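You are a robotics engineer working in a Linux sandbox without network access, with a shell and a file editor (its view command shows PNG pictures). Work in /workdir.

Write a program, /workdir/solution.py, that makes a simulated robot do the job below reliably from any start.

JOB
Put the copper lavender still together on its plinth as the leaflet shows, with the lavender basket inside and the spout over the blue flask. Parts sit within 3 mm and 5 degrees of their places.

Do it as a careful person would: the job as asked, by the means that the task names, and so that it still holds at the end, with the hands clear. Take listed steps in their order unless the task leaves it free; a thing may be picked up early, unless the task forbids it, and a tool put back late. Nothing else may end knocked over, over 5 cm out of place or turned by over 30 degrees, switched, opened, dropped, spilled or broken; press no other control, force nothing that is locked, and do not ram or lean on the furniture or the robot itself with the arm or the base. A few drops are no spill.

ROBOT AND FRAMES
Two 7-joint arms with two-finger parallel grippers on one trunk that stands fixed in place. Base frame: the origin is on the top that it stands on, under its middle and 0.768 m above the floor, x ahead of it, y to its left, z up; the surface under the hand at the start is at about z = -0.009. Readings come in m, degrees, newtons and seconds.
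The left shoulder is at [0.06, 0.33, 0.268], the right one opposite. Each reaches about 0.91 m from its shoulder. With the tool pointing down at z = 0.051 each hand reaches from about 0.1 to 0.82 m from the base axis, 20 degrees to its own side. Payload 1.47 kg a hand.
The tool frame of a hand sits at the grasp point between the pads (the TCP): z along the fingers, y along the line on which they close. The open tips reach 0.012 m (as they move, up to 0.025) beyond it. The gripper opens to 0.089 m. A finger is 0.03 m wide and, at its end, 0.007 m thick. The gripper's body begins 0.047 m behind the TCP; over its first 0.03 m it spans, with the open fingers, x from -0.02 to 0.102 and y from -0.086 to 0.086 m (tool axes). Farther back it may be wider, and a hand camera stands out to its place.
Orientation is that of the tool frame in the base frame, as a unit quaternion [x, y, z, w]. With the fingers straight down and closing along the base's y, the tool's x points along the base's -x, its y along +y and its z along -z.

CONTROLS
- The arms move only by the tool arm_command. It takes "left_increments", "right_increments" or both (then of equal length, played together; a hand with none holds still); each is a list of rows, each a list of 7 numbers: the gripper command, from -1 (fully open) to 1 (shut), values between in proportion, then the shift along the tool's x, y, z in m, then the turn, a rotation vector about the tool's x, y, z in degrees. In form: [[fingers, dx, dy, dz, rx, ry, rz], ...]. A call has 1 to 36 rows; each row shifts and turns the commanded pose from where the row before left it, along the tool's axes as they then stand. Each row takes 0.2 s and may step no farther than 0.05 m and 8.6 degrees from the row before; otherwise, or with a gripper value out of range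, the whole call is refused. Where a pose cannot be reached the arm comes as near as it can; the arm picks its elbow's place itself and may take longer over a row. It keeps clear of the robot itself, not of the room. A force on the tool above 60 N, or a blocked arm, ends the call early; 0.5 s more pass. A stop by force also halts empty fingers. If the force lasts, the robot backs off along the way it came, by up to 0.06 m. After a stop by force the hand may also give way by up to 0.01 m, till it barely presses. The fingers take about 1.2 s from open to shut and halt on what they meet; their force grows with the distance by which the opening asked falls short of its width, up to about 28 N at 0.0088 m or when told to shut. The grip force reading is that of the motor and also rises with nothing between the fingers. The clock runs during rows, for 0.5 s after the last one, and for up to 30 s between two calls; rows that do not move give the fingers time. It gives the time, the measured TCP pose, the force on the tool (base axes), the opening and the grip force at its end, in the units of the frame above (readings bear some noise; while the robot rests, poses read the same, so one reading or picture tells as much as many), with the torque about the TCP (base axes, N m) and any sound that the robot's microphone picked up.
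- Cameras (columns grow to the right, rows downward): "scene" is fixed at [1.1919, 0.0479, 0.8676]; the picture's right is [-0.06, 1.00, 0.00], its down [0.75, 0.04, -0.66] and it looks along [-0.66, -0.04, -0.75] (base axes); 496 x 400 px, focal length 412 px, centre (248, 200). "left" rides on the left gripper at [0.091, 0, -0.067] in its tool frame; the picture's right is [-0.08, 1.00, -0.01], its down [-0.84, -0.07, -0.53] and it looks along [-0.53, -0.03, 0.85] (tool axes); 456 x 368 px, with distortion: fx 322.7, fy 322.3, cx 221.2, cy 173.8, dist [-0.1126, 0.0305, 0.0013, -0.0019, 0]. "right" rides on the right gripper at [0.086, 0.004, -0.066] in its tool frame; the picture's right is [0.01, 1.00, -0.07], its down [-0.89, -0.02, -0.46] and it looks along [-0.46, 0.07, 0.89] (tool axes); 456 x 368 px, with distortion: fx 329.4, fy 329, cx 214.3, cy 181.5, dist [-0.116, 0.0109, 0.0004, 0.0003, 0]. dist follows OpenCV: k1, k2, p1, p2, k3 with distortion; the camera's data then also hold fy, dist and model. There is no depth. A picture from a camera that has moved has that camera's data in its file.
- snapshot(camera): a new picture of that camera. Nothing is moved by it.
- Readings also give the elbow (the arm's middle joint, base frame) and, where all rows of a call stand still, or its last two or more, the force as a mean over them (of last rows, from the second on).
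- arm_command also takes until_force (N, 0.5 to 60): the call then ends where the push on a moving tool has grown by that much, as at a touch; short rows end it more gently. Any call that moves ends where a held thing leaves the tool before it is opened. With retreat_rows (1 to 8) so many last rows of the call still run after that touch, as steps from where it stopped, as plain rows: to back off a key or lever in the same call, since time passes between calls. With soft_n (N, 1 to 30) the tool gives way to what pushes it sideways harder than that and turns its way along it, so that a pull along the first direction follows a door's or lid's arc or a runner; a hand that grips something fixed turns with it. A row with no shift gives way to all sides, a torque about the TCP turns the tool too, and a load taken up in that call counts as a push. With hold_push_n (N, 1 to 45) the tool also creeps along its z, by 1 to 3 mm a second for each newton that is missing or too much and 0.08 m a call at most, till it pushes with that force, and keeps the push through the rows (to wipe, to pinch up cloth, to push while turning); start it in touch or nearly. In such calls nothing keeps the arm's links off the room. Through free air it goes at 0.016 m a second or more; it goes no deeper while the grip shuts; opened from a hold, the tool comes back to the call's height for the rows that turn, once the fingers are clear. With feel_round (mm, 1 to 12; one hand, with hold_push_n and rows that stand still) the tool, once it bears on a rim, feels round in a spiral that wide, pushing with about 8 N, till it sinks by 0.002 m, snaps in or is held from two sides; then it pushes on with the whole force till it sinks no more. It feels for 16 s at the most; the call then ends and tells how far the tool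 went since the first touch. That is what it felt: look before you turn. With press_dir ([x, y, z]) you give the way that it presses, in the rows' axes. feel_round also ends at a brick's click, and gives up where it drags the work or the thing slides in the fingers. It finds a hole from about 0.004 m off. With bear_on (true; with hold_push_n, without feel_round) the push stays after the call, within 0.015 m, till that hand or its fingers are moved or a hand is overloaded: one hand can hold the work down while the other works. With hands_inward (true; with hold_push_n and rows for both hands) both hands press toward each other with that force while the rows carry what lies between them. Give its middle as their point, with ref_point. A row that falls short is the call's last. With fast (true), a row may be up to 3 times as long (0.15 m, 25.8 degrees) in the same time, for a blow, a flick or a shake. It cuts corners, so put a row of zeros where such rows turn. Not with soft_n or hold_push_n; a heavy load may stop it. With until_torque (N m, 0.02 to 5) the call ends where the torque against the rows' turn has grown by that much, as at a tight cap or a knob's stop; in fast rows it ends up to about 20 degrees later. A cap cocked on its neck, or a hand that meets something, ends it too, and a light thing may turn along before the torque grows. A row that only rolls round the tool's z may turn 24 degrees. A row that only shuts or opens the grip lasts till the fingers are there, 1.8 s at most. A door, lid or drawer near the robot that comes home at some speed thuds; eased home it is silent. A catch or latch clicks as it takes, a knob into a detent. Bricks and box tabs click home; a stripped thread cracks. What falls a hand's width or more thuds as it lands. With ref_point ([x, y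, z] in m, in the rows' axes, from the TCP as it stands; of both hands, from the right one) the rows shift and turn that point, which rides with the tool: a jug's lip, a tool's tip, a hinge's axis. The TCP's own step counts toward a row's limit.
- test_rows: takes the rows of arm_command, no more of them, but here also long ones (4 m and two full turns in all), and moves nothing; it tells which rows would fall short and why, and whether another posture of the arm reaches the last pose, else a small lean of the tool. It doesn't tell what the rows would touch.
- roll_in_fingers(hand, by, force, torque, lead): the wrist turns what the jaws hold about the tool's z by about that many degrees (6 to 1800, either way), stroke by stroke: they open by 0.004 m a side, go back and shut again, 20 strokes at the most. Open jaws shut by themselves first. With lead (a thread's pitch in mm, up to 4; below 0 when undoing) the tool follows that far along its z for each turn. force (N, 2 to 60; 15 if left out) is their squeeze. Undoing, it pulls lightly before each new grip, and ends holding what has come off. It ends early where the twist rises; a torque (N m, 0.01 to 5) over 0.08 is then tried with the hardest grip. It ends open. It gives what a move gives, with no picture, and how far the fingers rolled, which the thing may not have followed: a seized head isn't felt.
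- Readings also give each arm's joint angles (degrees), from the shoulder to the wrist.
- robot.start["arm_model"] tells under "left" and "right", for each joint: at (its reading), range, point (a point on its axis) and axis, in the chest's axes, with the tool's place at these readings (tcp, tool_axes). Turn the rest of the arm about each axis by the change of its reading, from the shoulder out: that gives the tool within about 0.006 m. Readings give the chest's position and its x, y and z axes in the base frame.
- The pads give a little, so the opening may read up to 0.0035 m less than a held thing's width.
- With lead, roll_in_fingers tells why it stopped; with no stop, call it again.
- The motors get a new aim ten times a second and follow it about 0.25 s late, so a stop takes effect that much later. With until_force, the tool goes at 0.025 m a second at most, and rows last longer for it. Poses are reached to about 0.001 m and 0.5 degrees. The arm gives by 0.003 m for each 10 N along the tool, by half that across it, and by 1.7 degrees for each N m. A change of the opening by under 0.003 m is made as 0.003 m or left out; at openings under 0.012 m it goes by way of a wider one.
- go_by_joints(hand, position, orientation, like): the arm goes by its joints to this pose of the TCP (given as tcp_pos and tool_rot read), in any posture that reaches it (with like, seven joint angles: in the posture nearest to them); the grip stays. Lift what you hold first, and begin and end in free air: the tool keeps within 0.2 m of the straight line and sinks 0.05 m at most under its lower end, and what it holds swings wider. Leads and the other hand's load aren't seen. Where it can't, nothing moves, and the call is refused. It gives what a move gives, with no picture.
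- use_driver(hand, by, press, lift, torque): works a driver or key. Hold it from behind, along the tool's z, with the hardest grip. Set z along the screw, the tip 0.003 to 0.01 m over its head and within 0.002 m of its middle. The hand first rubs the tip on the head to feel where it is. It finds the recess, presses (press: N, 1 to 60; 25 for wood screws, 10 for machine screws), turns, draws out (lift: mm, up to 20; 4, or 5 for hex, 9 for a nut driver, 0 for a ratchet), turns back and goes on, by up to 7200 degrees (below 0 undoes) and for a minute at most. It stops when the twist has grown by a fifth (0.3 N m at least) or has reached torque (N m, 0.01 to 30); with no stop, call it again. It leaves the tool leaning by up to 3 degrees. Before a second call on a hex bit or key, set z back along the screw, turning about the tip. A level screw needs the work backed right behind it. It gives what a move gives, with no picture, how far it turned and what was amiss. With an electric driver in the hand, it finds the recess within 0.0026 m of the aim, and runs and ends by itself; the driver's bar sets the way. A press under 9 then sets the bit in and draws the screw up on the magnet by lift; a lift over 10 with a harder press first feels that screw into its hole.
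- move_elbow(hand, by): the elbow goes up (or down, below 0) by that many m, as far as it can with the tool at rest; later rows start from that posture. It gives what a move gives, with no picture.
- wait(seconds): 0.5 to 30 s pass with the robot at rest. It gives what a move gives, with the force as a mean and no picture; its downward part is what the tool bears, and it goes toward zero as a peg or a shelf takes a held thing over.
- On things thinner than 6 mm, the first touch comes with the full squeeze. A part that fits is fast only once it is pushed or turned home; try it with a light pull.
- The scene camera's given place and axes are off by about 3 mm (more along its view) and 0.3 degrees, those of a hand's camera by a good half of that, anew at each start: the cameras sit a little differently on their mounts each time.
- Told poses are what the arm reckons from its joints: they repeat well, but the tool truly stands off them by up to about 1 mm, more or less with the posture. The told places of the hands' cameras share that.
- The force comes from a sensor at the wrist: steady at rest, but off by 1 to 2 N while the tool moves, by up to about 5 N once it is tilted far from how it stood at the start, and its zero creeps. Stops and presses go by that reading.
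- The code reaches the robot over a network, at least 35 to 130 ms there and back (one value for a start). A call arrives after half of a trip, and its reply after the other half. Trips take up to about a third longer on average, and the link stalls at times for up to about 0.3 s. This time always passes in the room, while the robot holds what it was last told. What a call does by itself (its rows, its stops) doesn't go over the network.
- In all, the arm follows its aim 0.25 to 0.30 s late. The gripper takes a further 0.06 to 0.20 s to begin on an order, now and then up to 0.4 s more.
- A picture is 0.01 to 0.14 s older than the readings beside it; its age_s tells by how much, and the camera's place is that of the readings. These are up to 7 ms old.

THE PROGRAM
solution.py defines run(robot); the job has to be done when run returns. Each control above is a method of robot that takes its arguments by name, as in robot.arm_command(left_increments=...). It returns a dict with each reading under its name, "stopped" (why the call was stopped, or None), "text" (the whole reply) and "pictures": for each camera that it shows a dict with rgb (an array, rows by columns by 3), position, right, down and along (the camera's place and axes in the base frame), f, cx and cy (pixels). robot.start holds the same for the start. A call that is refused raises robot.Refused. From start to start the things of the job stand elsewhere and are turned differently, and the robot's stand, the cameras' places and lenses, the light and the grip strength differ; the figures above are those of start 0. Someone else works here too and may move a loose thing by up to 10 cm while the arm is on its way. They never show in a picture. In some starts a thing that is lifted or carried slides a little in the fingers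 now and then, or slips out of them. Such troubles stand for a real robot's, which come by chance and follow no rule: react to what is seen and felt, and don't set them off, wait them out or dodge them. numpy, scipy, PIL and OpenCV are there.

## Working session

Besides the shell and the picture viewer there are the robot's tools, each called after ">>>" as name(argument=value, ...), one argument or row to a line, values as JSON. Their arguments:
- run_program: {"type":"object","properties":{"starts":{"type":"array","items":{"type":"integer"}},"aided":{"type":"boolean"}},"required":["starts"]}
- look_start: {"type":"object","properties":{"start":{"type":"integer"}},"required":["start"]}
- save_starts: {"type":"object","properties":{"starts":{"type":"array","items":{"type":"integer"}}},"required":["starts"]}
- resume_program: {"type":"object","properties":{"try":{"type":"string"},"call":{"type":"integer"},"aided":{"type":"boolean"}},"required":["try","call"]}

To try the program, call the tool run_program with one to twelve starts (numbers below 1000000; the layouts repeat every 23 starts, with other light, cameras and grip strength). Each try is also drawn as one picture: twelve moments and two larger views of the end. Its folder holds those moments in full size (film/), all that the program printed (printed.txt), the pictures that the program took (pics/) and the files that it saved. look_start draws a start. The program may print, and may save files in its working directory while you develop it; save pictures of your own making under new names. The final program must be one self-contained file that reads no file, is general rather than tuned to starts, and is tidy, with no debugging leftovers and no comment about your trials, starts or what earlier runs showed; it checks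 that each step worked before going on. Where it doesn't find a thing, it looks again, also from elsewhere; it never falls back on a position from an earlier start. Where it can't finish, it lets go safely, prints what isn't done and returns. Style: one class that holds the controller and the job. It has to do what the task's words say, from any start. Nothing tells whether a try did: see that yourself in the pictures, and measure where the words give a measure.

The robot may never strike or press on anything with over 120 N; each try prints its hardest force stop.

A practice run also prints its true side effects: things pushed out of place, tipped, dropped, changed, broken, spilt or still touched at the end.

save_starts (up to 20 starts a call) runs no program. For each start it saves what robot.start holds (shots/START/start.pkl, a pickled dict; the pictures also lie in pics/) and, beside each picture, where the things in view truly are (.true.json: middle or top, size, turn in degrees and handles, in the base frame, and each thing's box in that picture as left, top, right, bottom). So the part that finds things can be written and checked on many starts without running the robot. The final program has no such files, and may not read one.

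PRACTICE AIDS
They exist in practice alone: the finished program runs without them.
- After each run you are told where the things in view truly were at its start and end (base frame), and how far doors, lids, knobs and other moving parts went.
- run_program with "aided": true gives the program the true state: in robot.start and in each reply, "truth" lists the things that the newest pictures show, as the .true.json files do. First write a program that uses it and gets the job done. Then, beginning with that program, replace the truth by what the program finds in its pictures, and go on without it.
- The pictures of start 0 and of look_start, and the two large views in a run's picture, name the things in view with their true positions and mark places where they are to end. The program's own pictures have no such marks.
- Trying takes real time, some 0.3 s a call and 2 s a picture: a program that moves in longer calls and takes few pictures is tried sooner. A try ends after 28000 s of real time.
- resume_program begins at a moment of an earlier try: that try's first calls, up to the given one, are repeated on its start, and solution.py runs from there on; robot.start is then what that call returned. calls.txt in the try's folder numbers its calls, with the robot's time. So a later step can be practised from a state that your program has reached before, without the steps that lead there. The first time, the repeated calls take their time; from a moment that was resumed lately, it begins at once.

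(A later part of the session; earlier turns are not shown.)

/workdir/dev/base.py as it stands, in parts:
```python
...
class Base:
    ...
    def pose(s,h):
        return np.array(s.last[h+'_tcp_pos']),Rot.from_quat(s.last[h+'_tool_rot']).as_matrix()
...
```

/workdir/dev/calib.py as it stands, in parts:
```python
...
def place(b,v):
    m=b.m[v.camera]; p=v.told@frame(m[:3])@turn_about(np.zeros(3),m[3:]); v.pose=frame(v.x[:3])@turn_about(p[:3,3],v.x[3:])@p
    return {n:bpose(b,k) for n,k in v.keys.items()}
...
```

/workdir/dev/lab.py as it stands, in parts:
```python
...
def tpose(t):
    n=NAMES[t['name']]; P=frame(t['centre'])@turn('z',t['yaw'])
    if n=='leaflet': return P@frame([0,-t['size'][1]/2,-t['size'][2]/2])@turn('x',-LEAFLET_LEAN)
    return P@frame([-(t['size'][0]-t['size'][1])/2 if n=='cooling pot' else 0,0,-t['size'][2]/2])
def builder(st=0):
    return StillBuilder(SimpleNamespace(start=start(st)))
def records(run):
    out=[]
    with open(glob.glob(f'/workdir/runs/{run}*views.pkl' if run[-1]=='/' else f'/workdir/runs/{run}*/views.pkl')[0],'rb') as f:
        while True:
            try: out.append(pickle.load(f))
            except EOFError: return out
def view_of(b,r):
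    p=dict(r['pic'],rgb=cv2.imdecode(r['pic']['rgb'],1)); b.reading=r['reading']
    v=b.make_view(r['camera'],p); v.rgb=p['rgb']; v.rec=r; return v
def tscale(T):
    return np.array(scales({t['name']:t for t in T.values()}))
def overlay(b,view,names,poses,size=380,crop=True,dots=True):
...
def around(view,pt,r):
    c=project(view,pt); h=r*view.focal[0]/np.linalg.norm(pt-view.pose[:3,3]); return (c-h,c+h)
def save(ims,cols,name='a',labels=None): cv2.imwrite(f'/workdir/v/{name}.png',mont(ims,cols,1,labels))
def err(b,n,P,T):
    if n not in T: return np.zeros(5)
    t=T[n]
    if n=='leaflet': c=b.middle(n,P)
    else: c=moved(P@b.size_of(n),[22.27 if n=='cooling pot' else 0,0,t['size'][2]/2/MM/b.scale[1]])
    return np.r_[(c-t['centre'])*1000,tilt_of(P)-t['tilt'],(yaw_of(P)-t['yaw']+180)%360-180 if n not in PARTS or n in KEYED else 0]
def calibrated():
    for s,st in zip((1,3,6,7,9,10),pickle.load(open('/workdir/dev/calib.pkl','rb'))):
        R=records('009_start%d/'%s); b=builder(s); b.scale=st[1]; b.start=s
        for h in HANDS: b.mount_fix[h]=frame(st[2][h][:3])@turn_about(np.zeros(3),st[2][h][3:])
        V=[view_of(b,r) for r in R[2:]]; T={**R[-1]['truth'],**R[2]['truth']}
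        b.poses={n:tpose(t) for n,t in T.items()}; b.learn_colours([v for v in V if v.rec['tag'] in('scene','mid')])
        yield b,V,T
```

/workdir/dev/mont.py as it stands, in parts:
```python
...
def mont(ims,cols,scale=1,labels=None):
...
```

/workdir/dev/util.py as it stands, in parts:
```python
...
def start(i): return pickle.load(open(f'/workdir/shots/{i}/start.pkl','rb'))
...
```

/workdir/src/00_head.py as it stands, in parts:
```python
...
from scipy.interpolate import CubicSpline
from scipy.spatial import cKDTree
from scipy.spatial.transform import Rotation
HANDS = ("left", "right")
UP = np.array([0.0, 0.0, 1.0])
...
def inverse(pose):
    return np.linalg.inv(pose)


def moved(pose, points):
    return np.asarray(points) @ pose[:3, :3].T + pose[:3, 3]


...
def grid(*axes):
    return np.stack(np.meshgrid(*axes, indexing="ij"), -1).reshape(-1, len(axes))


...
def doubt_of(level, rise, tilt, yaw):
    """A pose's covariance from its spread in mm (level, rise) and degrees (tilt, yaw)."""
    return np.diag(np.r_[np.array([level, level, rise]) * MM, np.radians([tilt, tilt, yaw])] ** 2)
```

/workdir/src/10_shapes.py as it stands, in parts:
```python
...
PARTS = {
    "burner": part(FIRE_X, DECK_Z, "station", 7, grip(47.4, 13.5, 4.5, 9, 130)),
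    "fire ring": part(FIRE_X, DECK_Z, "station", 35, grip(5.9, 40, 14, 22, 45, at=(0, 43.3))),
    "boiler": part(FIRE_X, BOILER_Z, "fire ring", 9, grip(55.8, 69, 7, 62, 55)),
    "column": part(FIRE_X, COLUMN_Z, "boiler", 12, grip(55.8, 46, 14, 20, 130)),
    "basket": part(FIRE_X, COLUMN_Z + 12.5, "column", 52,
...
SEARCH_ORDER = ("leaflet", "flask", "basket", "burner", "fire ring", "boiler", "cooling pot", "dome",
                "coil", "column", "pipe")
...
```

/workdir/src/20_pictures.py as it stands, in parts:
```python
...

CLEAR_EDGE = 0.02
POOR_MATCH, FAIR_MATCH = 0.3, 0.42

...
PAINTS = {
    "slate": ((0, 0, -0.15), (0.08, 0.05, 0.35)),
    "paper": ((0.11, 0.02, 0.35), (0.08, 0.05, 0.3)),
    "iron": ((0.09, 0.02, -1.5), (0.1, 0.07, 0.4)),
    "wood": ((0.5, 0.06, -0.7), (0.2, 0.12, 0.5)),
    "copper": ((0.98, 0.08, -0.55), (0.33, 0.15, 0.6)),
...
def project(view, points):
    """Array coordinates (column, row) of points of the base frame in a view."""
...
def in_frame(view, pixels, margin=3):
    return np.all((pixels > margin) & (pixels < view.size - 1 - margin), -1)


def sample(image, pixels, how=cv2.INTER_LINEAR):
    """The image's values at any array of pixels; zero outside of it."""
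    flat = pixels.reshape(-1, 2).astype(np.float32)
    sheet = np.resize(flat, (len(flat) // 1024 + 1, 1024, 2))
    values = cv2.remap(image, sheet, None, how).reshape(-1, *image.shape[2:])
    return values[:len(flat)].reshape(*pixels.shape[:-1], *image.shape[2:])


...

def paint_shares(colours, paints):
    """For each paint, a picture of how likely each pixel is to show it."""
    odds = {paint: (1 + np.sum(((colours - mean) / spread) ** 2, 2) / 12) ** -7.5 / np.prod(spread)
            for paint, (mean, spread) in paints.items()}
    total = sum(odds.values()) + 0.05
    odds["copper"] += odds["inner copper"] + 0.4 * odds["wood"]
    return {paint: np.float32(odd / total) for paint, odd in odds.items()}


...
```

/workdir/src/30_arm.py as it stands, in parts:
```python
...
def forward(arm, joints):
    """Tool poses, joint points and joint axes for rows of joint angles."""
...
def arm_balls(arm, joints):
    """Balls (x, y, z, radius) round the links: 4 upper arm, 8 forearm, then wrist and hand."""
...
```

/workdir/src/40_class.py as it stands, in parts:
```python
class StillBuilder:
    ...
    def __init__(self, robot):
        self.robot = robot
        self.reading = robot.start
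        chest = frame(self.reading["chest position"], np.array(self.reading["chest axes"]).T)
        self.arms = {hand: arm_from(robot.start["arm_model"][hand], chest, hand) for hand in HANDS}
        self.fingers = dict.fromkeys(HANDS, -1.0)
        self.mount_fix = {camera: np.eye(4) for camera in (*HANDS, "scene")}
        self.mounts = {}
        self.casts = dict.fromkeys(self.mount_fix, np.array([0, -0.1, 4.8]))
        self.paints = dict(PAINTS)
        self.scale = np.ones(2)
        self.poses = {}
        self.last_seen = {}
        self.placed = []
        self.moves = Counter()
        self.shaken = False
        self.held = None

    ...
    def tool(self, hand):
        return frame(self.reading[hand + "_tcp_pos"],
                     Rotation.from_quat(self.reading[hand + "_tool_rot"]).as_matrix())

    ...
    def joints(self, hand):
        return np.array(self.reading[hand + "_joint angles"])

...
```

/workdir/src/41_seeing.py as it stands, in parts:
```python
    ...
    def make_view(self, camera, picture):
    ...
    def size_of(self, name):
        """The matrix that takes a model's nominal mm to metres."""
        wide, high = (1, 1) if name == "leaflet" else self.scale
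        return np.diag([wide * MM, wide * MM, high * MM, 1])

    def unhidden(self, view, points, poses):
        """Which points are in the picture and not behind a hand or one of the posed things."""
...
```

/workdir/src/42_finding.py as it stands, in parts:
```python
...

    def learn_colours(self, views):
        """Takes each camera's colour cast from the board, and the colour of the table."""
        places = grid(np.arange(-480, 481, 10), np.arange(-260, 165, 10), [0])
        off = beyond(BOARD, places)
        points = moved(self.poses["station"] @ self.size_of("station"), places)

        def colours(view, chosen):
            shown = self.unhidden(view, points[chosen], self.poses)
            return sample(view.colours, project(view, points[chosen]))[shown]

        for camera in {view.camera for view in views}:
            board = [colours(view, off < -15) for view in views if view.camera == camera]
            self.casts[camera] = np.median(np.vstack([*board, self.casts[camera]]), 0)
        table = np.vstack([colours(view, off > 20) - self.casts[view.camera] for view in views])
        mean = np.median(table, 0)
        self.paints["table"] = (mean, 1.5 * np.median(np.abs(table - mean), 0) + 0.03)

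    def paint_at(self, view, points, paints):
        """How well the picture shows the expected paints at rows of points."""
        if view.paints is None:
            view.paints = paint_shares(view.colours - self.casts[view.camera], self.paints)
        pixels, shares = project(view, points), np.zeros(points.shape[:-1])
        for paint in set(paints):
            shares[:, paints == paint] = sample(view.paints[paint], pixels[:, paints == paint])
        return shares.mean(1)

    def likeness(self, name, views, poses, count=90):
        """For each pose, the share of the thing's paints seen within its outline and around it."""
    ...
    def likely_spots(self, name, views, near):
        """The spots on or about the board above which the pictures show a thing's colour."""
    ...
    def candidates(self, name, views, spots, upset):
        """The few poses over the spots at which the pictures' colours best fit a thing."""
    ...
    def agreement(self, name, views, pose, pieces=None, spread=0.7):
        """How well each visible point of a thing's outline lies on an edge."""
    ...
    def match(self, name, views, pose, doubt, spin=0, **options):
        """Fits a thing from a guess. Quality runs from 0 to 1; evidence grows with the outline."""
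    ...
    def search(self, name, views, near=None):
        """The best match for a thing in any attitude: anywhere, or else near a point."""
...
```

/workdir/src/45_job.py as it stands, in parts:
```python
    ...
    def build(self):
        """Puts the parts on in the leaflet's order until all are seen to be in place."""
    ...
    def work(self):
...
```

>>> resume_program(
  try="010_start0",
  call=369,
  aided=true,
)

```text
start 0: the program ran to its end; ended at 584 s after 3 calls; force stops 0; side effects: still furnace on the floor; still bucket is still touched; still furnace does not stay where it was left; picture: runs/011_start0/film.png
truly, at the start (base frame, m): spirit burner middle [0.707, -0.016, 0.021], turned -152.0 degrees; iron fire ring middle [0.197, -0.057, 0.028], turned -131.0 degrees; copper boiler middle [0.719, 0.331, 0.043], turned -45.0 degrees; copper column middle [0.381, -0.341, 0.036], turned -176.0 degrees; lavender basket middle [0.612, 0.275, 0.037], turned -4.0 degrees; onion dome middle [0.336, -0.128, 0.043], turned -48.0 degrees; blue essence flask middle [0.63, -0.135, 0.021], turned 126.0 degrees; cooling pot middle [0.264, -0.287, 0.04], turned -44.0 degrees; cooling coil middle [0.681, 0.225, 0.062], turned -110.0 degrees; swan neck pipe middle [0.606, -0.04, 0.059], turned 47.0 degrees; leaflet middle [0.431, 0.451, 0.124], turned 27.0 degrees; still plinth middle [0.472, 0.046, 0.049], turned 47.0 degrees; still parts board middle [0.508, 0.013, 0.032], turned 47.0 degrees
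truly, at the end (base frame, m): spirit burner middle [0.41, -0.015, 0.039], turned -119.0 degrees; iron fire ring middle [0.157, 0.048, 0.041], turned -9.0 degrees; copper boiler middle [0.316, 0.148, 0.036], turned 114.0 degrees; copper column middle [0.354, 0.216, 0.02], turned -157.0 degrees; onion dome middle [0.32, 0.274, 0.028], turned 2.0 degrees; blue essence flask middle [0.555, 0.142, 0.046], turned 83.0 degrees; cooling pot middle [0.523, 0.092, 0.152], turned 43.0 degrees; cooling coil middle [0.681, 0.225, 0.062], turned -110.0 degrees; swan neck pipe middle [0.606, -0.04, 0.059], turned 47.0 degrees; still plinth middle [0.473, 0.052, 0.049], turned 47.0 degrees; still parts board middle [0.508, 0.013, 0.032], turned 47.0 degrees; leaflet middle [0.43, 0.454, 0.124], turned 26.0 degrees; brown carton back bottom flap middle [0.622, -0.009, -0.224], turned to 0.0 degrees (shut 90.0, open 0.0)
truly, parts that move: brown carton back bottom flap turns from 90 (shut) to 0 (open) degrees: 0 at the start, 0 to 0 on the way, 0 at the end
```

```bash
cd /workdir; cut -c1-900 runs/011_start0/replies.txt
```

```text
1 arm_command [36] [] ['left_increments'] stopped=None "time: 579.7\nleft_tcp_pos: [0.2395, -0.2397, 0.1804]\nleft_tool_rot: [0.798, -0.603, -0.003, -0.003]\nleft_contact_force: [0.1, 0.4, -1.6]\nleft_moment: [-0.05, 0.02, -0.02]\nleft_gripper_width: 0.0745\nleft_gripper_force: 26.5\nleft_joint angles: [71.9, 27.3, 0.7, 88.1, -0.4, 65.2, -1.3]\nleft_elbow: [0.1151, 0.1579, 0.5041]\nleft hand out of reach, approached as far as the arm can: row 4 (row 4: the arm would meet the other arm; short by 0.026 m and 0.0 degrees)\nright_tcp_pos: [0.32, -0.5201, 0.4202]\nright_tool_rot: [0.954, -0.3, -0.002, 0.001]\nright_contact_force: [0.0, -0.1, 0.4]\nright_moment: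 [0.01, -0.01, -0.01]\nright_gripper_width: 0.0889\nright_gripper_force: 0.1\nright_joint angles: [-35.4, -26.9, -0.5, 110.7, -0.4, 96.4, -0.9]\nright_elbow: [-0.0101, -0.281, 0.5532]\nleft joints allow a turn about the tool's z of: [60
2 arm_command [4] [] ['left_increments'] stopped=None "time: 581.1\nleft_tcp_pos: [0.2321, -0.2504, 0.0658]\nleft_tool_rot: [0.798, -0.603, -0.003, -0.002]\nleft_contact_force: [0.0, 0.3, -1.4]\nleft_moment: [-0.05, 0.02, -0.01]\nleft_gripper_width: 0.0745\nleft_gripper_force: 26.7\nleft_joint angles: [73.8, 36.8, -0.4, 92.6, 0.3, 51.0, -0.8]\nleft_elbow: [0.1211, 0.1209, 0.4711]\nright_tcp_pos: [0.32, -0.5202, 0.4203]\nright_tool_rot: [0.954, -0.301, -0.001, 0.001]\nright_contact_force: [-0.1, 0.0, 0.4]\nright_moment: [-0.01, -0.01, 0.0]\nright_gripper_width: 0.0889\nright_gripper_force: 0.0\nright_joint angles: [-35.4, -26.9, -0.5, 110.7, -0.4, 96.3, -0.9]\nright_elbow: [-0.0101, -0.281, 0.5532]\nleft joints allow a turn about the tool's z of: [200.0, -170.0]\nchest position: [0.0001, -0.0, 0.268]\nchest axes: [[1.0, 0.0, 0.0], [0.0, 1.0, 0.0], [0.0, 0.0, 1.0]]"
3 go_by_joints [] [] ['hand', 'position', 'like', 'orientation'] stopped=None 'time: 583.6\nleft_tcp_pos: [0.5021, 0.0765, 0.1699]\nleft_tool_rot: [0.989, 0.146, 0.0, -0.002]\nleft_contact_force: [0.0, 0.4, -1.8]\nleft_moment: [-0.08, 0.01, -0.01]\nleft_gripper_width: 0.0734\nleft_gripper_force: 24.9\nleft_joint angles: [30.1, 11.0, -0.2, 113.2, -0.2, 56.0, 46.7]\nleft_elbow: [0.1529, 0.2761, 0.5461]\nright_tcp_pos: [0.3203, -0.5198, 0.4202]\nright_tool_rot: [0.954, -0.301, -0.001, 0.001]\nright_contact_force: [-0.3, -0.1, 0.2]\nright_moment: [0.01, -0.04, 0.01]\nright_gripper_width: 0.0889\nright_gripper_force: 0.1\nright_joint angles: [-35.4, -26.9, -0.4, 110.7, -0.4, 96.3, -0.8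]\nright_elbow: [-0.0101, -0.281, 0.5532]\nchest position: [0.0001, -0.0, 0.268]\nchest axes: [[1.0, 0.0, 0.0], [0.0, 1.0, 0.0], [0.0, 0.0, 1.0]]\nheard: thud'
```

```bash
cd /workdir
cd dev && cat > t.py <<'E'
from lab import *
b=builder(0)
L=np.array([71.9, 27.3, 0.7, 88.1, -0.4, 65.2, -1.3]); Rr=np.array([-35.4, -26.9, -0.5, 110.7, -0.4, 96.4, -0.9])
np.set_printoptions(precision=3)
for h,q in(('left',L),('right',Rr)): print(forward(b.arms[h],q)[1][0].round(3).tolist())
A=arm_balls(b.arms['left'],L)[0]; B=arm_balls(b.arms['right'],Rr)[0]
D=np.linalg.norm(A[:,None,:3]-B[None,:,:3],axis=2)-A[:,None,3]-B[None,:,3]
print(D.min(1),D.argmin(1))
ims=[]
for s in range(23):
    st=start(s); b=builder(s); v=b.make_view('scene',st['pictures']['scene']); im=st['pictures']['scene']['rgb'][:,:,::-1].copy()
    for y in(-.8,.8):
        p=np.int32(project(v,np.array([[.15,y,-.768],[.15,y,0],[.15,y,.4]])))
        cv2.polylines(im,[p],False,(0,255,255),2); [cv2.circle(im,tuple(q),5,(0,0,255),-1) for q in p]
    ims.append(im[:260])
cv2.imwrite('/workdir/v/a.png',mont(ims,4,0.7,[str(i) for i in range(23)]))
E
python3 t.py
```

```text
[[0.06, 0.33, 0.268], [0.06, 0.33, 0.268], [0.102, 0.202, 0.528], [0.116, 0.158, 0.504], [0.218, -0.169, 0.427], [0.218, -0.169, 0.427], [0.241, -0.241, 0.33]]
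[[0.06, -0.33, 0.268], [0.06, -0.33, 0.268], [-0.048, -0.253, 0.529], [-0.01, -0.281, 0.553], [0.259, -0.475, 0.667], [0.259, -0.475, 0.667], [0.32, -0.52, 0.57]]
[0.45  0.401 0.354 0.309 0.296 0.265 0.236 0.21  0.185 0.16  0.14  0.12  0.092 0.1   0.094 0.087] [1 2 2 3 3 3 3 3 2 2 2 1 1 1 0 0]
```

View /workdir/v/a.png

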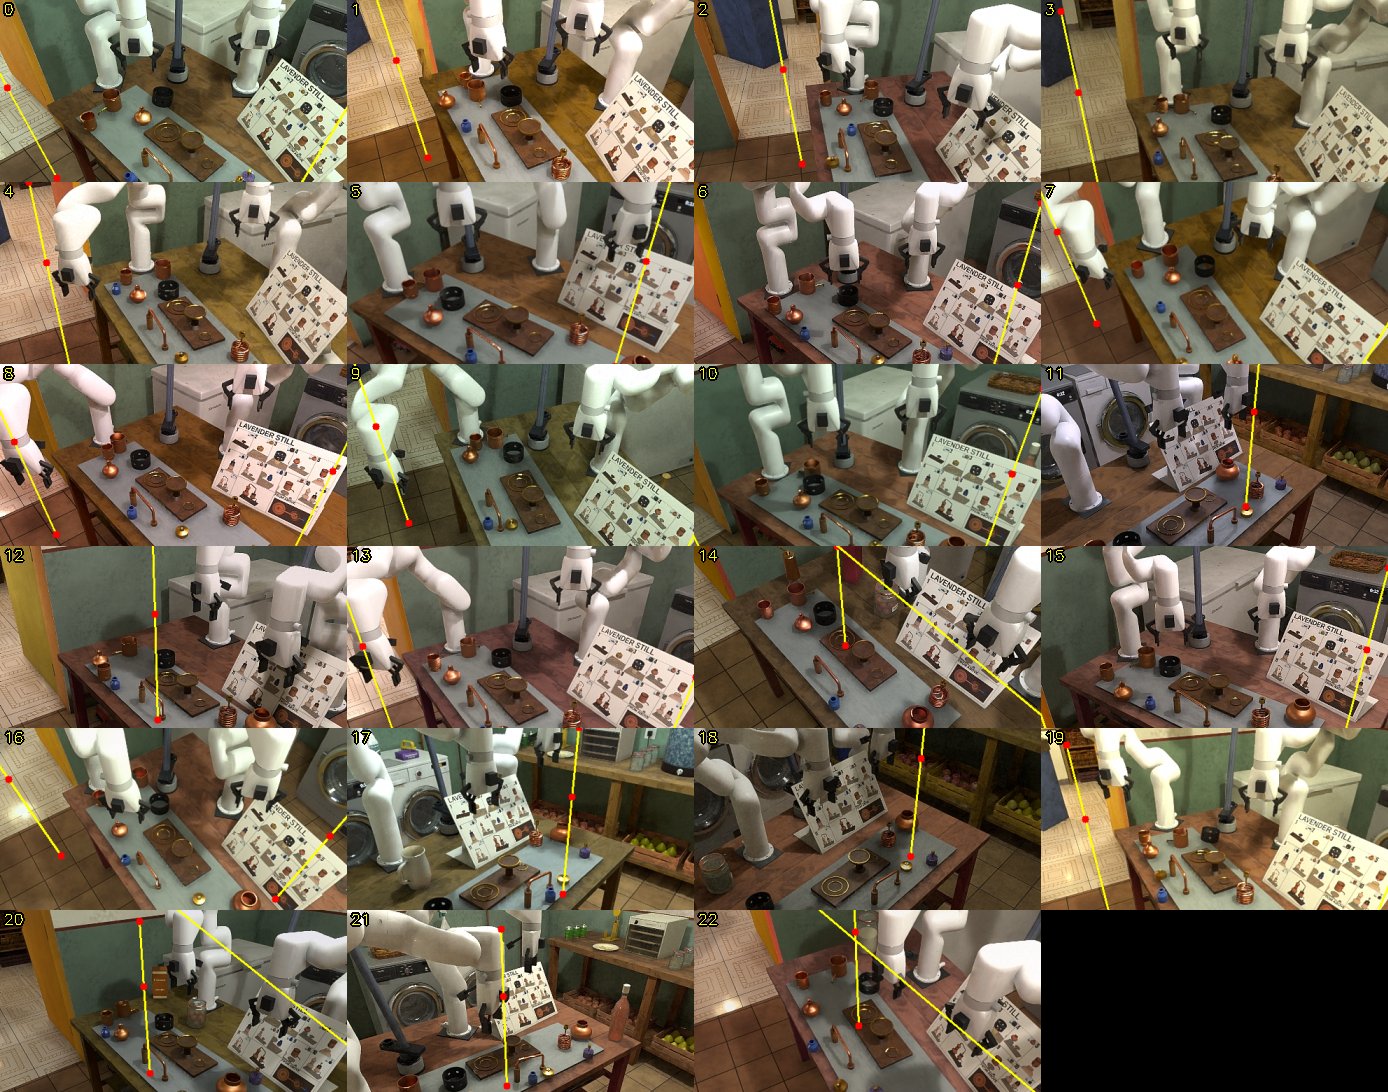

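```bash
cd /workdir/dev && cat > t.py <<'E'
from lab import *
ims=[]
for s in (0,4,8,13,19,21):
    st=start(s); b=builder(s); v=b.make_view('scene',st['pictures']['scene']); im=cv2.resize(st['pictures']['scene']['rgb'][:,:,::-1],None,fx=2,fy=2,interpolation=cv2.INTER_CUBIC)
    for h in HANDS:
        q=b.joints(h); _,P,A=forward(b.arms[h],q)
        def circ(c,r,col):
            p=project(v,c)*2; cv2.circle(im,tuple(np.int32(p)),int(2*r*v.focal[0]/np.linalg.norm(c-v.pose[:3,3])),col,1,cv2.LINE_AA)
        for x in arm_balls(b.arms[h],q)[0]: circ(x[:3],x[3],(0,200,0))
        for j in(1,3,5):
            circ(P[0,j]+0.1*A[0,j],0.008,(0,0,255)); circ(P[0,j]-0.1*A[0,j],0.008,(255,0,0))
            cv2.line(im,*[tuple(np.int32(2*project(v,P[0,j]+k*A[0,j]))) for k in(-.1,.1)],(0,0,0),1)
        if s==0: print(h,q,A[0].round(2).tolist())
    ims.append(im[:420,:690])
save(ims,2)
E
python3 t.py
```

```text
left [  61.4  -35.5  -33.9  121.7  -18.9   89.1 -146.9] [[0.0, 0.0, -1.0], [0.88, 0.48, 0.0], [0.28, -0.51, -0.81], [0.51, 0.8, -0.32], [-0.84, 0.55, 0.02], [0.55, 0.84, 0.0], [0.0, -0.0, 1.0]]
right [  53.7  -19.7  -16.2  122.6   -5.5   76.5 -140.4] [[0.0, 0.0, 1.0], [-0.81, 0.59, 0.0], [-0.2, -0.27, 0.94], [-0.62, 0.78, 0.09], [0.75, 0.62, -0.23], [-0.64, 0.77, 0.0], [-0.0, -0.0, -1.0]]
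```

View /workdir/v/a.png

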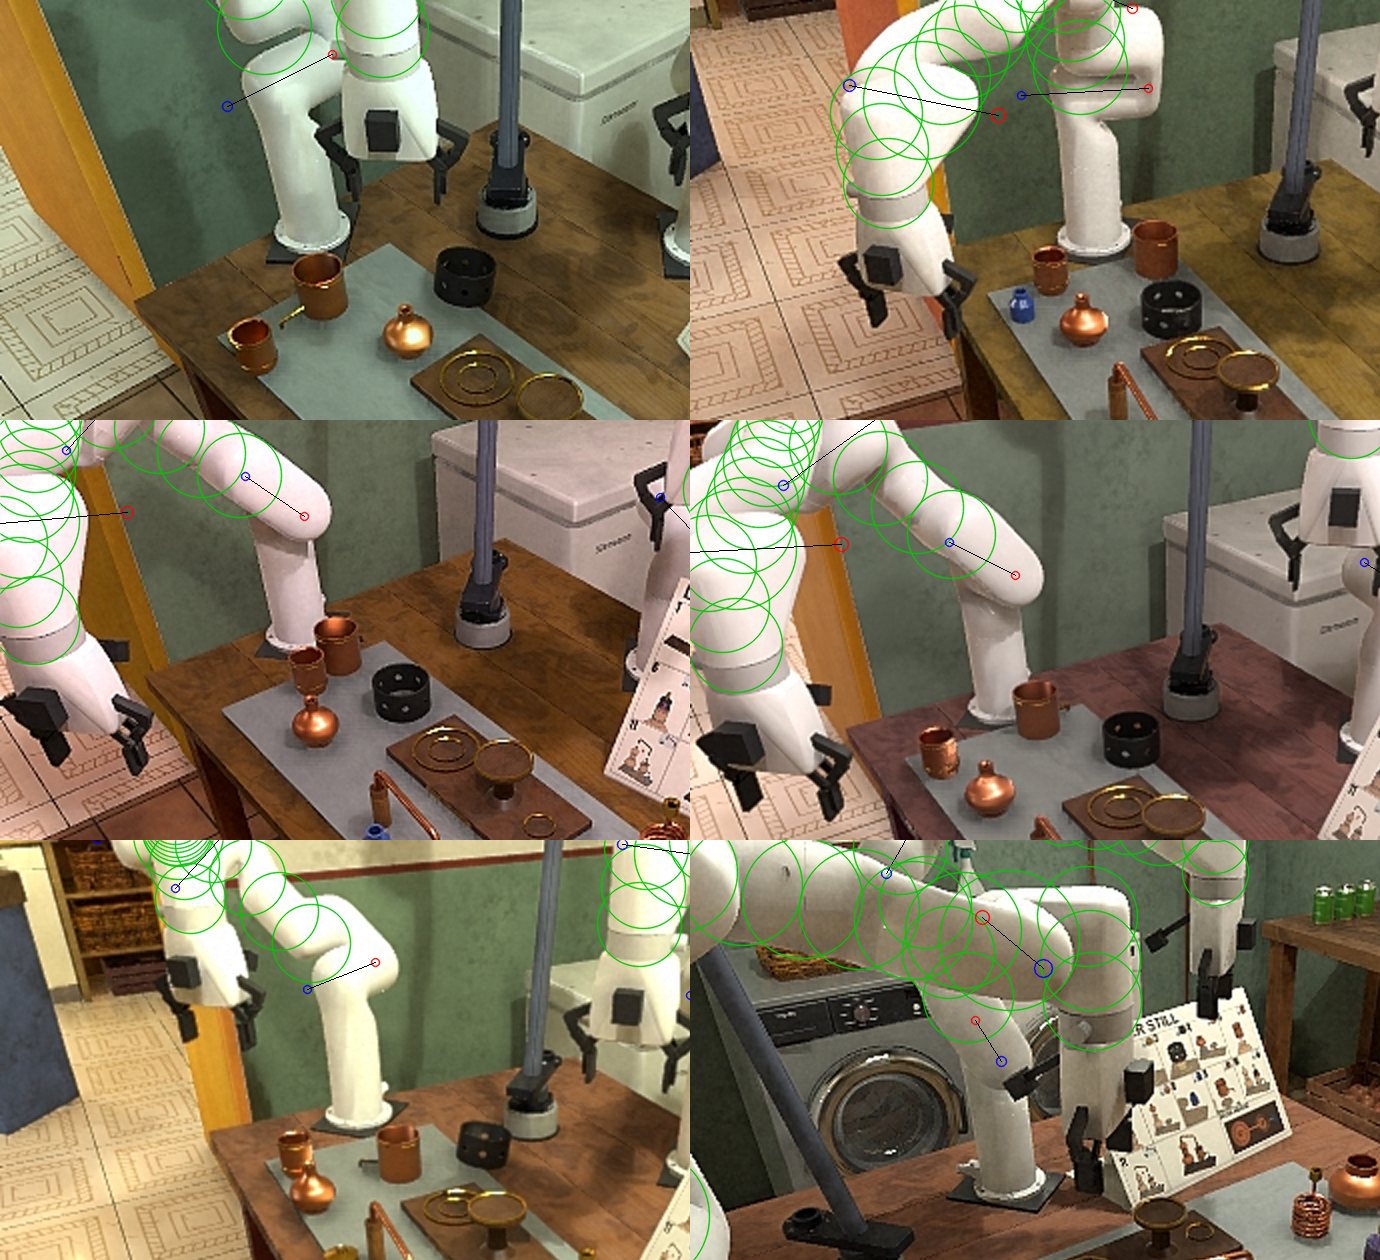

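```bash
cd /workdir/dev && cat >> lab.py <<'E'
def at(run,k,R=None):
    """builder in the logged state of view k, with colours learnt from the sweep"""
    R=R or records(run+'/'); b=builder(0); r=R[k]
    b.poses,b.scale,b.mount_fix,b.placed=dict(r['poses']),r['scale'],r['fix'],r['placed']
    b.held=r['held'] and SimpleNamespace(**r['held'])
    for x in R[:2]: b.mounts[x['camera']]=view_of(b,x).told; b.mounts[x['camera']]=inverse(b.tool(x['camera']))@b.mounts[x['camera']]
    b.learn_colours([view_of(b,x) for x in R[2:10]]); b.reading=r['reading']; vars(b).update(r.get('more',{}))
    return b,R
E
cat > t.py <<'E'
from lab import *
ims=[]
b,R=at('010_start1',16); V=[view_of(b,r) for r in R[3:10]]; T=R[9]['truth']; P=tpose(T['burner'])
print(T['burner']['centre'],{n:err(b,n,p,T)[:3].round().tolist() for n,p in b.poses.items()})
m=b.match('burner',V,P,doubt_of(3,2,3,3)); print('true',m.quality,m.evidence,b.likeness('burner',V,[P]).ravel())
sp=b.likely_spots('burner',V,None); print('rank',np.argmin(np.linalg.norm(sp-P[:3,3],axis=1)),np.linalg.norm(sp-P[:3,3],axis=1).min())
for c in b.candidates('burner',V,sp,False): print(c[:3,3],b.likeness('burner',V,[c]).ravel())
for v in V:
    if in_frame(v,project(v,P[:3,3])): ims.append(overlay(b,v,['burner'],{'burner':P},300,crop=around(v,P[:3,3],.08),dots=False))
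ims=ims[:2]
for v in V:
    if in_frame(v,project(v,np.array([-.339,-.163,.02]))): ims.append(overlay(b,v,['burner'],{'burner':P},300,crop=around(v,np.array([-.339,-.163,.02]),.15),dots=False))
b,R=at('010_start0',104); v=view_of(b,R[104]); print(R[104]['tag'])
m=b.match('pipe',[v],b.poses['pipe'],doubt_of(3,.05,.01,.01),slack=1e-5); print(m.quality,(m.pose-b.poses['pipe'])[:3,3]*1000)
ims.append(overlay(b,v,['pipe'],b.poses,300))
for k in (82,83,84,85,86,92,93,94):
    b,R=at('010_start0',k,R); v=view_of(b,R[k]); P=tpose(R[k]['truth']['coil']); b.poses['coil']=P
    ims.append(overlay(b,v,['coil'],b.poses,300,crop=around(v,P[:3,3]+UP*.07,.05)))
save(ims,4)
E
python3 t.py
```

```text
[0.725, 0.103, 0.022] {'station': [0.0, 1.0, 1.0], 'leaflet': [13.0, -14.0, 1.0], 'flask': [0.0, -0.0, 1.0], 'basket': [-0.0, -0.0, 1.0], 'fire ring': [-1.0, -0.0, 1.0], 'boiler': [0.0, -1.0, 1.0], 'cooling pot': [1.0, 1.0, 1.0], 'dome': [0.0, -0.0, -0.0], 'coil': [0.0, 0.0, -3.0], 'column': [0.0, 0.0, 1.0], 'pipe': [-3.0, -3.0, -2.0]}
true 0.6451354873909958 0.03823277558157578 [0.34 0.22]
rank 1499 0.011065706471858266
[ 0.07 -0.48 -0.01] [0.64 0.55]
[ 0.05 -0.42 -0.01] [0.5  0.39]
[-0.28 -0.17 -0.01] [0.48 0.4 ]
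[ 0.06 -0.45 -0.01] [0.52 0.45]
[ 0.01 -0.45 -0.01] [0.53 0.48]
inspect:pipe
0.4524658686784341 [-0.01  0.2  -0.07]
```

View /workdir/v/a.png

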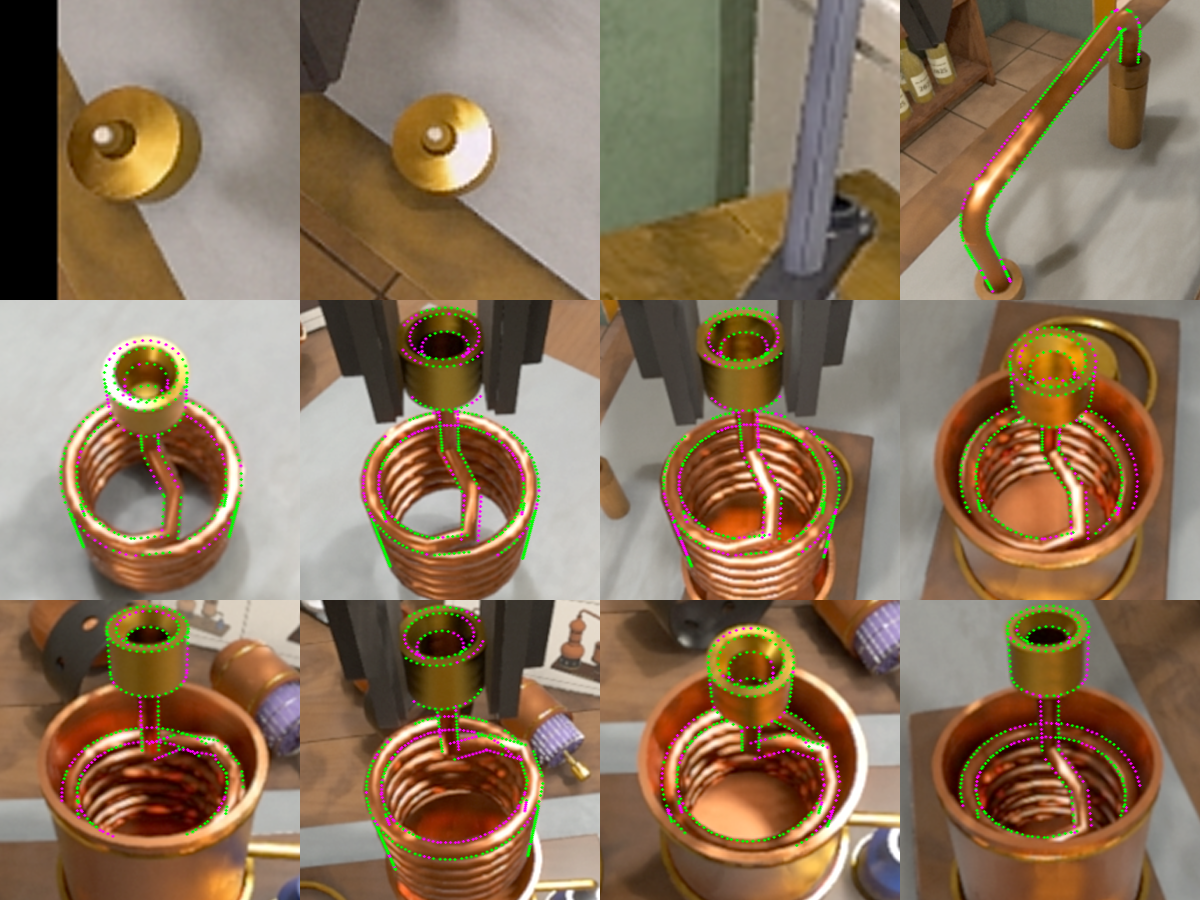

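```bash
cd /workdir/dev && cat > t.py <<'E'
from lab import *
ims=[]
for run in('010_start0','010_start12','010_start15'):
    R=records(run+'/'); out=[]
    for a,c in zip(R,R[1:]):
        if a['tag'].startswith('pick') and c['tag'].startswith('see_held'):
            n=a['tag'][5:]; out.append((n[:6],(c['truth'][n]['yaw']-a['truth'][n]['yaw']+180)%360-180))
    print(out)
    for k,r in enumerate(R):
        if r['tag']=='pick:pipe' and k<120 and len(ims)<1+(run!='010_start0'):
            b,_=at(run,k,R); v=view_of(b,r)
            m=b.match('pipe',[v],b.poses['pipe'],doubt_of(3,.05,.01,.01),slack=1e-5); print(m.quality,(m.pose-b.poses['pipe'])[:3,3]*1000,b.likeness('pipe',[v],[m.pose]).ravel(),b.agreement('pipe',[v],m.pose).mean())
            ims.append(overlay(b,v,['pipe'],b.poses,400,crop=False))
save(ims,4)
E
python3 t.py
```

```text
[('burner', 0.0), ('burner', 0.0), ('fire r', 1.0), ('boiler', 0.0), ('column', 0.0), ('basket', 0.0), ('dome', 0.0), ('flask', 1.0), ('coolin', 0.0), ('coil', 0.0), ('coil', 0.0), ('coil', 1.0)]
0.6097305048595877 [-4.85 -5.1  -0.01] [0.31 0.08] 0.6286662348241712
[('burner', 0.0), ('burner', 0.0), ('fire r', 0.0), ('boiler', 0.0), ('column', -1.0), ('basket', 0.0), ('dome', 0.0), ('flask', 1.0), ('coolin', 0.0), ('dome', 0.0), ('dome', 0.0), ('coolin', 1.0), ('coil', -1.0), ('pipe', 0.0)]
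0.6606393207371634 [ 0.52 -1.75 -0.01] [0.52 0.22] 0.6818136579402776
[('burner', 0.0), ('fire r', 0.0), ('boiler', 0.0), ('column', 0.0)]
```

View /workdir/v/a.png

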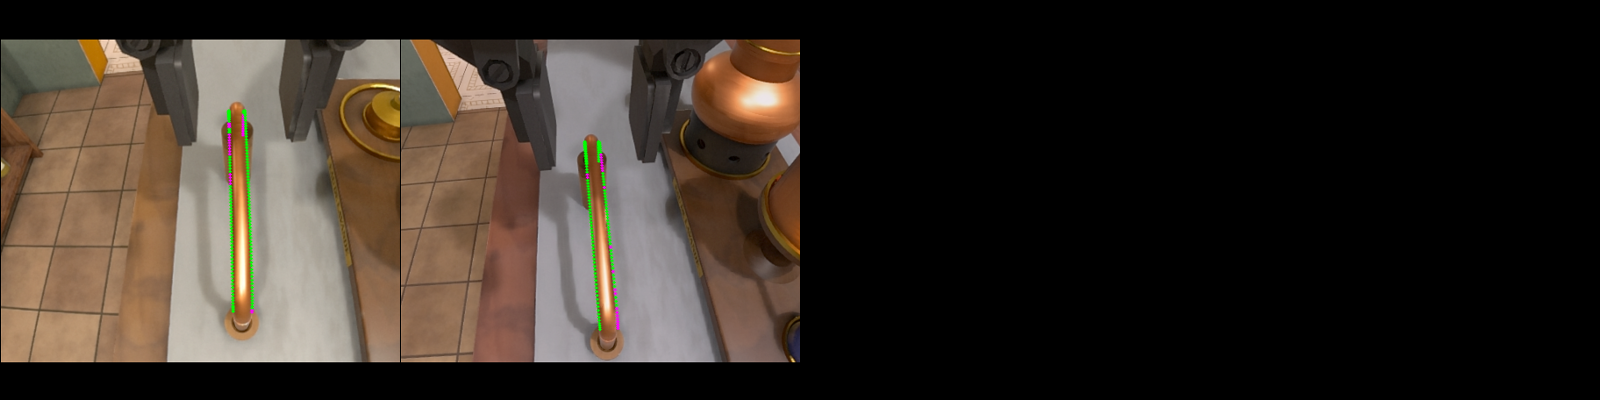

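```bash
cd /workdir && python3 - <<'E'
import re
def sub(f,a,b,n=1):
    s=open(f).read(); assert s.count(a)>=1,(f,a); open(f,'w').write(s.replace(a,b) if n==0 else s.replace(a,b,n))
open('dev/ed.py','w').write('''import glob,re
def sub(a,b):
    fs=[f for f in glob.glob('/workdir/src/*.py') if a in open(f).read()]
    assert len(fs)==1 and open(fs[0]).read().count(a)==1,(fs,a)
    s=open(fs[0]).read(); open(fs[0],'w').write(s.replace(a,b))
def redef(name,text):
    """replaces a whole function or method"""
    for f in glob.glob('/workdir/src/*.py'):
        s=open(f).read(); m=re.search(r'^( *)def '+name+r'\\(.*\\n(?:(?:\\\\1 +.*)?\\n)*'.replace('\\\\\\\\1','\\\\1'),s,re.M)
        if m:
            old=m.group(0); tail=old[len(old.rstrip('\\n')):]
            open(f,'w').write(s[:m.start()]+(text.strip('\\n')+tail if text else '')+s[m.end():]); return
    raise KeyError(name)
''')
E
cd dev && cp -r ../src /tmp/src_010 && python3 - <<'E'
from ed import *
redef('paint_shares','''
def paint_shares(colours):
    """For each paint, a picture of how likely each pixel is to show it.

    A colour that fills much of the picture is taken for the table's or the room's.
    """
    odds = {paint: (1 + np.sum(((colours - mean) / spread) ** 2, 2) / 12) ** -7.5 / np.prod(spread)
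            for paint, (mean, spread) in PAINTS.items()}
    odds["copper"] += odds.pop("inner copper")
    cell = np.array([0.05, 0.035, 0.12])
    bins = tuple(np.int32((colours - colours.min((0, 1))) / cell).transpose(2, 0, 1))
    counts = np.zeros(np.max(bins, (1, 2)) + 1)
    np.add.at(counts, bins, 1)
    common = gaussian_filter(counts, 1)[bins] * (2 * np.pi) ** 1.5 / (counts.sum() * cell.prod())
    total = sum(odds.values()) + COMMON * common + 0.05
    odds["copper"] += 0.4 * odds["wood"]
    return {paint: np.float32(odd / total) for paint, odd in odds.items()}
''')
sub("CLEAR_EDGE = 0.02","CLEAR_EDGE = 0.02\nCOMMON = 1.0")
sub("from scipy.spatial import cKDTree","from scipy.ndimage import gaussian_filter\nfrom scipy.spatial import cKDTree")
sub("self.casts[view.camera], self.paints)","self.casts[view.camera])")
sub("        self.paints = dict(PAINTS)\n","")
redef('learn_colours','''
    def learn_colours(self, views):
        """Takes each camera's colour cast from the board."""
        places = grid(np.arange(-410, 411, 10), np.arange(-190, 100, 10), [0])
        points = moved(self.poses["station"] @ self.size_of("station"), places)
        for camera in {view.camera for view in views}:
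            board = [sample(view.colours, project(view, points))[self.unhidden(view, points, self.poses)]
                     for view in views if view.camera == camera]
            self.casts[camera] = np.median(np.vstack([*board, self.casts[camera]]), 0)
''')
E
diff <(cat /tmp/src_010/*.py) <(cat ../src/*.py) | wc -l
cat > t.py <<'E'
from lab import *
import lab
for run in('010_start0','010_start12','010_start15'):
    R=records(run+'/'); T0=R[9]['truth']; sz=tscale(T0)[1]; top=np.mean([t['centre'][2]-t['size'][2]/2 for n,t in T0.items() if n in PARTS and n!='pipe' and t['tilt']==0]); o={}
    for r in R:
        for n in r['placed']: t=r['truth'][n]; o.setdefault(n,round((t['centre'][2]-t['size'][2]/2-top)*1000/sz-PARTS[n].place[2],1))
    print(sz.round(3),{k:float(v) for k,v in o.items()})
def cases():
    for s in(0,1,12,15):
        b,R=at('010_start%d'%s,16); yield s,b,[view_of(b,r) for r in R[3:10]],R[9]['truth']
    for b,V,T in calibrated(): yield b.start,b,[v for v in V if v.rec['tag'] in('scene','mid')],T
ims=[]
for s,b,V,T in cases():
    for c in(1.0,):
        lab.COMMON=c; o=[]
        for v in V: v.paints=None
        for n in SEARCH_ORDER[1:]:
            P=tpose(T[n]); sp=b.likely_spots(n,V,None); d=np.linalg.norm((sp-P[:3,3])[:,:2],axis=1); w,a=b.likeness(n,V,[P]).ravel()
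            o.append(f"{n[:4]} {np.argmax(d<.006) if d.min()<.006 else -1}:{w*100:.0f}/{a*100:.0f}")
        print(s,c,' '.join(o))
    if s in(1,12,9) and len(ims)<12:
        for v in (V[1],V[-1]): ims+=[v.rgb[:,:,::-1],np.uint8(255*np.dstack([v.paints['iron'],v.paints['brass'],v.paints['copper']]).clip(0,1))]
cv2.imwrite('/workdir/v/a.png',mont(ims,4,0.6))
E
python3 t.py
```

```text
55
1.024 {'burner': 1.5, 'fire ring': 1.0, 'boiler': -0.5, 'column': -1.1, 'basket': 1.6, 'dome': -0.8, 'flask': 1.5, 'cooling pot': 0.6, 'coil': 1.5}
0.961 {'burner': 1.2, 'fire ring': 1.2, 'boiler': -0.6, 'column': -0.6, 'basket': 2.0, 'dome': -0.5, 'flask': 0.7, 'cooling pot': 0.5, 'coil': 2.2, 'pipe': 0.6}
1.016 {'burner': 1.4, 'fire ring': 0.9, 'boiler': -0.8}
0 1.0 flas 1:65/32 bask 0:61/33 burn 19:38/19 fire 248:55/29 boil 77:42/22 cool 1013:39/22 dome 205:45/29 coil 46:44/18 colu 558:38/27 pipe -1:43/17
1 1.0 flas 0:75/29 bask 0:66/34 burn 3:41/26 fire 0:66/38 boil 1247:48/28 cool 851:52/26 dome 13:58/39 coil 0:61/35 colu 514:49/30 pipe 2592:60/21
12 1.0 flas 0:72/28 bask 0:61/34 burn 1:48/25 fire 43:53/32 boil 477:52/32 cool 449:48/35 dome 7:59/40 coil 79:55/24 colu 341:47/34 pipe 3987:55/19
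15 1.0 flas 0:74/30 bask 0:68/36 burn 0:68/36 fire 36:66/40 boil 115:54/34 cool 166:47/28 dome 27:63/45 coil 85:53/25 colu 254:53/38 pipe 3018:50/20
1 1.0 flas 0:78/32 bask 0:63/33 burn 2:38/24 fire 5:55/34 boil 841:47/29 cool 148:54/33 dome 28:65/47 coil 2:61/35 colu 89:59/38 pipe 1997:53/22
3 1.0 flas 0:59/25 bask 0:65/34 burn 0:62/33 fire 73:54/33 boil 188:48/30 cool 296:48/30 dome 8:63/41 coil 35:55/33 colu 81:53/35 pipe -1:50/19
6 1.0 flas 0:75/32 bask 0:66/37 burn 1:63/33 fire 60:59/43 boil 205:39/24 cool 34:51/33 dome 16:50/35 coil 111:48/24 colu 18:47/33 pipe 2973:45/20
7 1.0 flas 0:78/31 bask 0:63/34 burn 7:47/35 fire 27:48/25 boil 165:56/30 cool 308:48/30 dome 9:70/43 coil 73:55/23 colu 56:59/38 pipe 1890:51/20
9 1.0 flas 0:73/32 bask 0:61/34 burn 2:56/30 fire 6:51/33 boil 86:60/34 cool 676:51/34 dome 52:66/42 coil 113:59/27 colu 129:56/38 pipe 1976:50/24
10 1.0 flas 0:78/30 bask 0:65/34 burn 0:63/36 fire 30:62/36 boil 120:57/34 cool 370:40/26 dome 19:55/36 coil 89:55/27 colu 171:49/31 pipe -1:46/16
```

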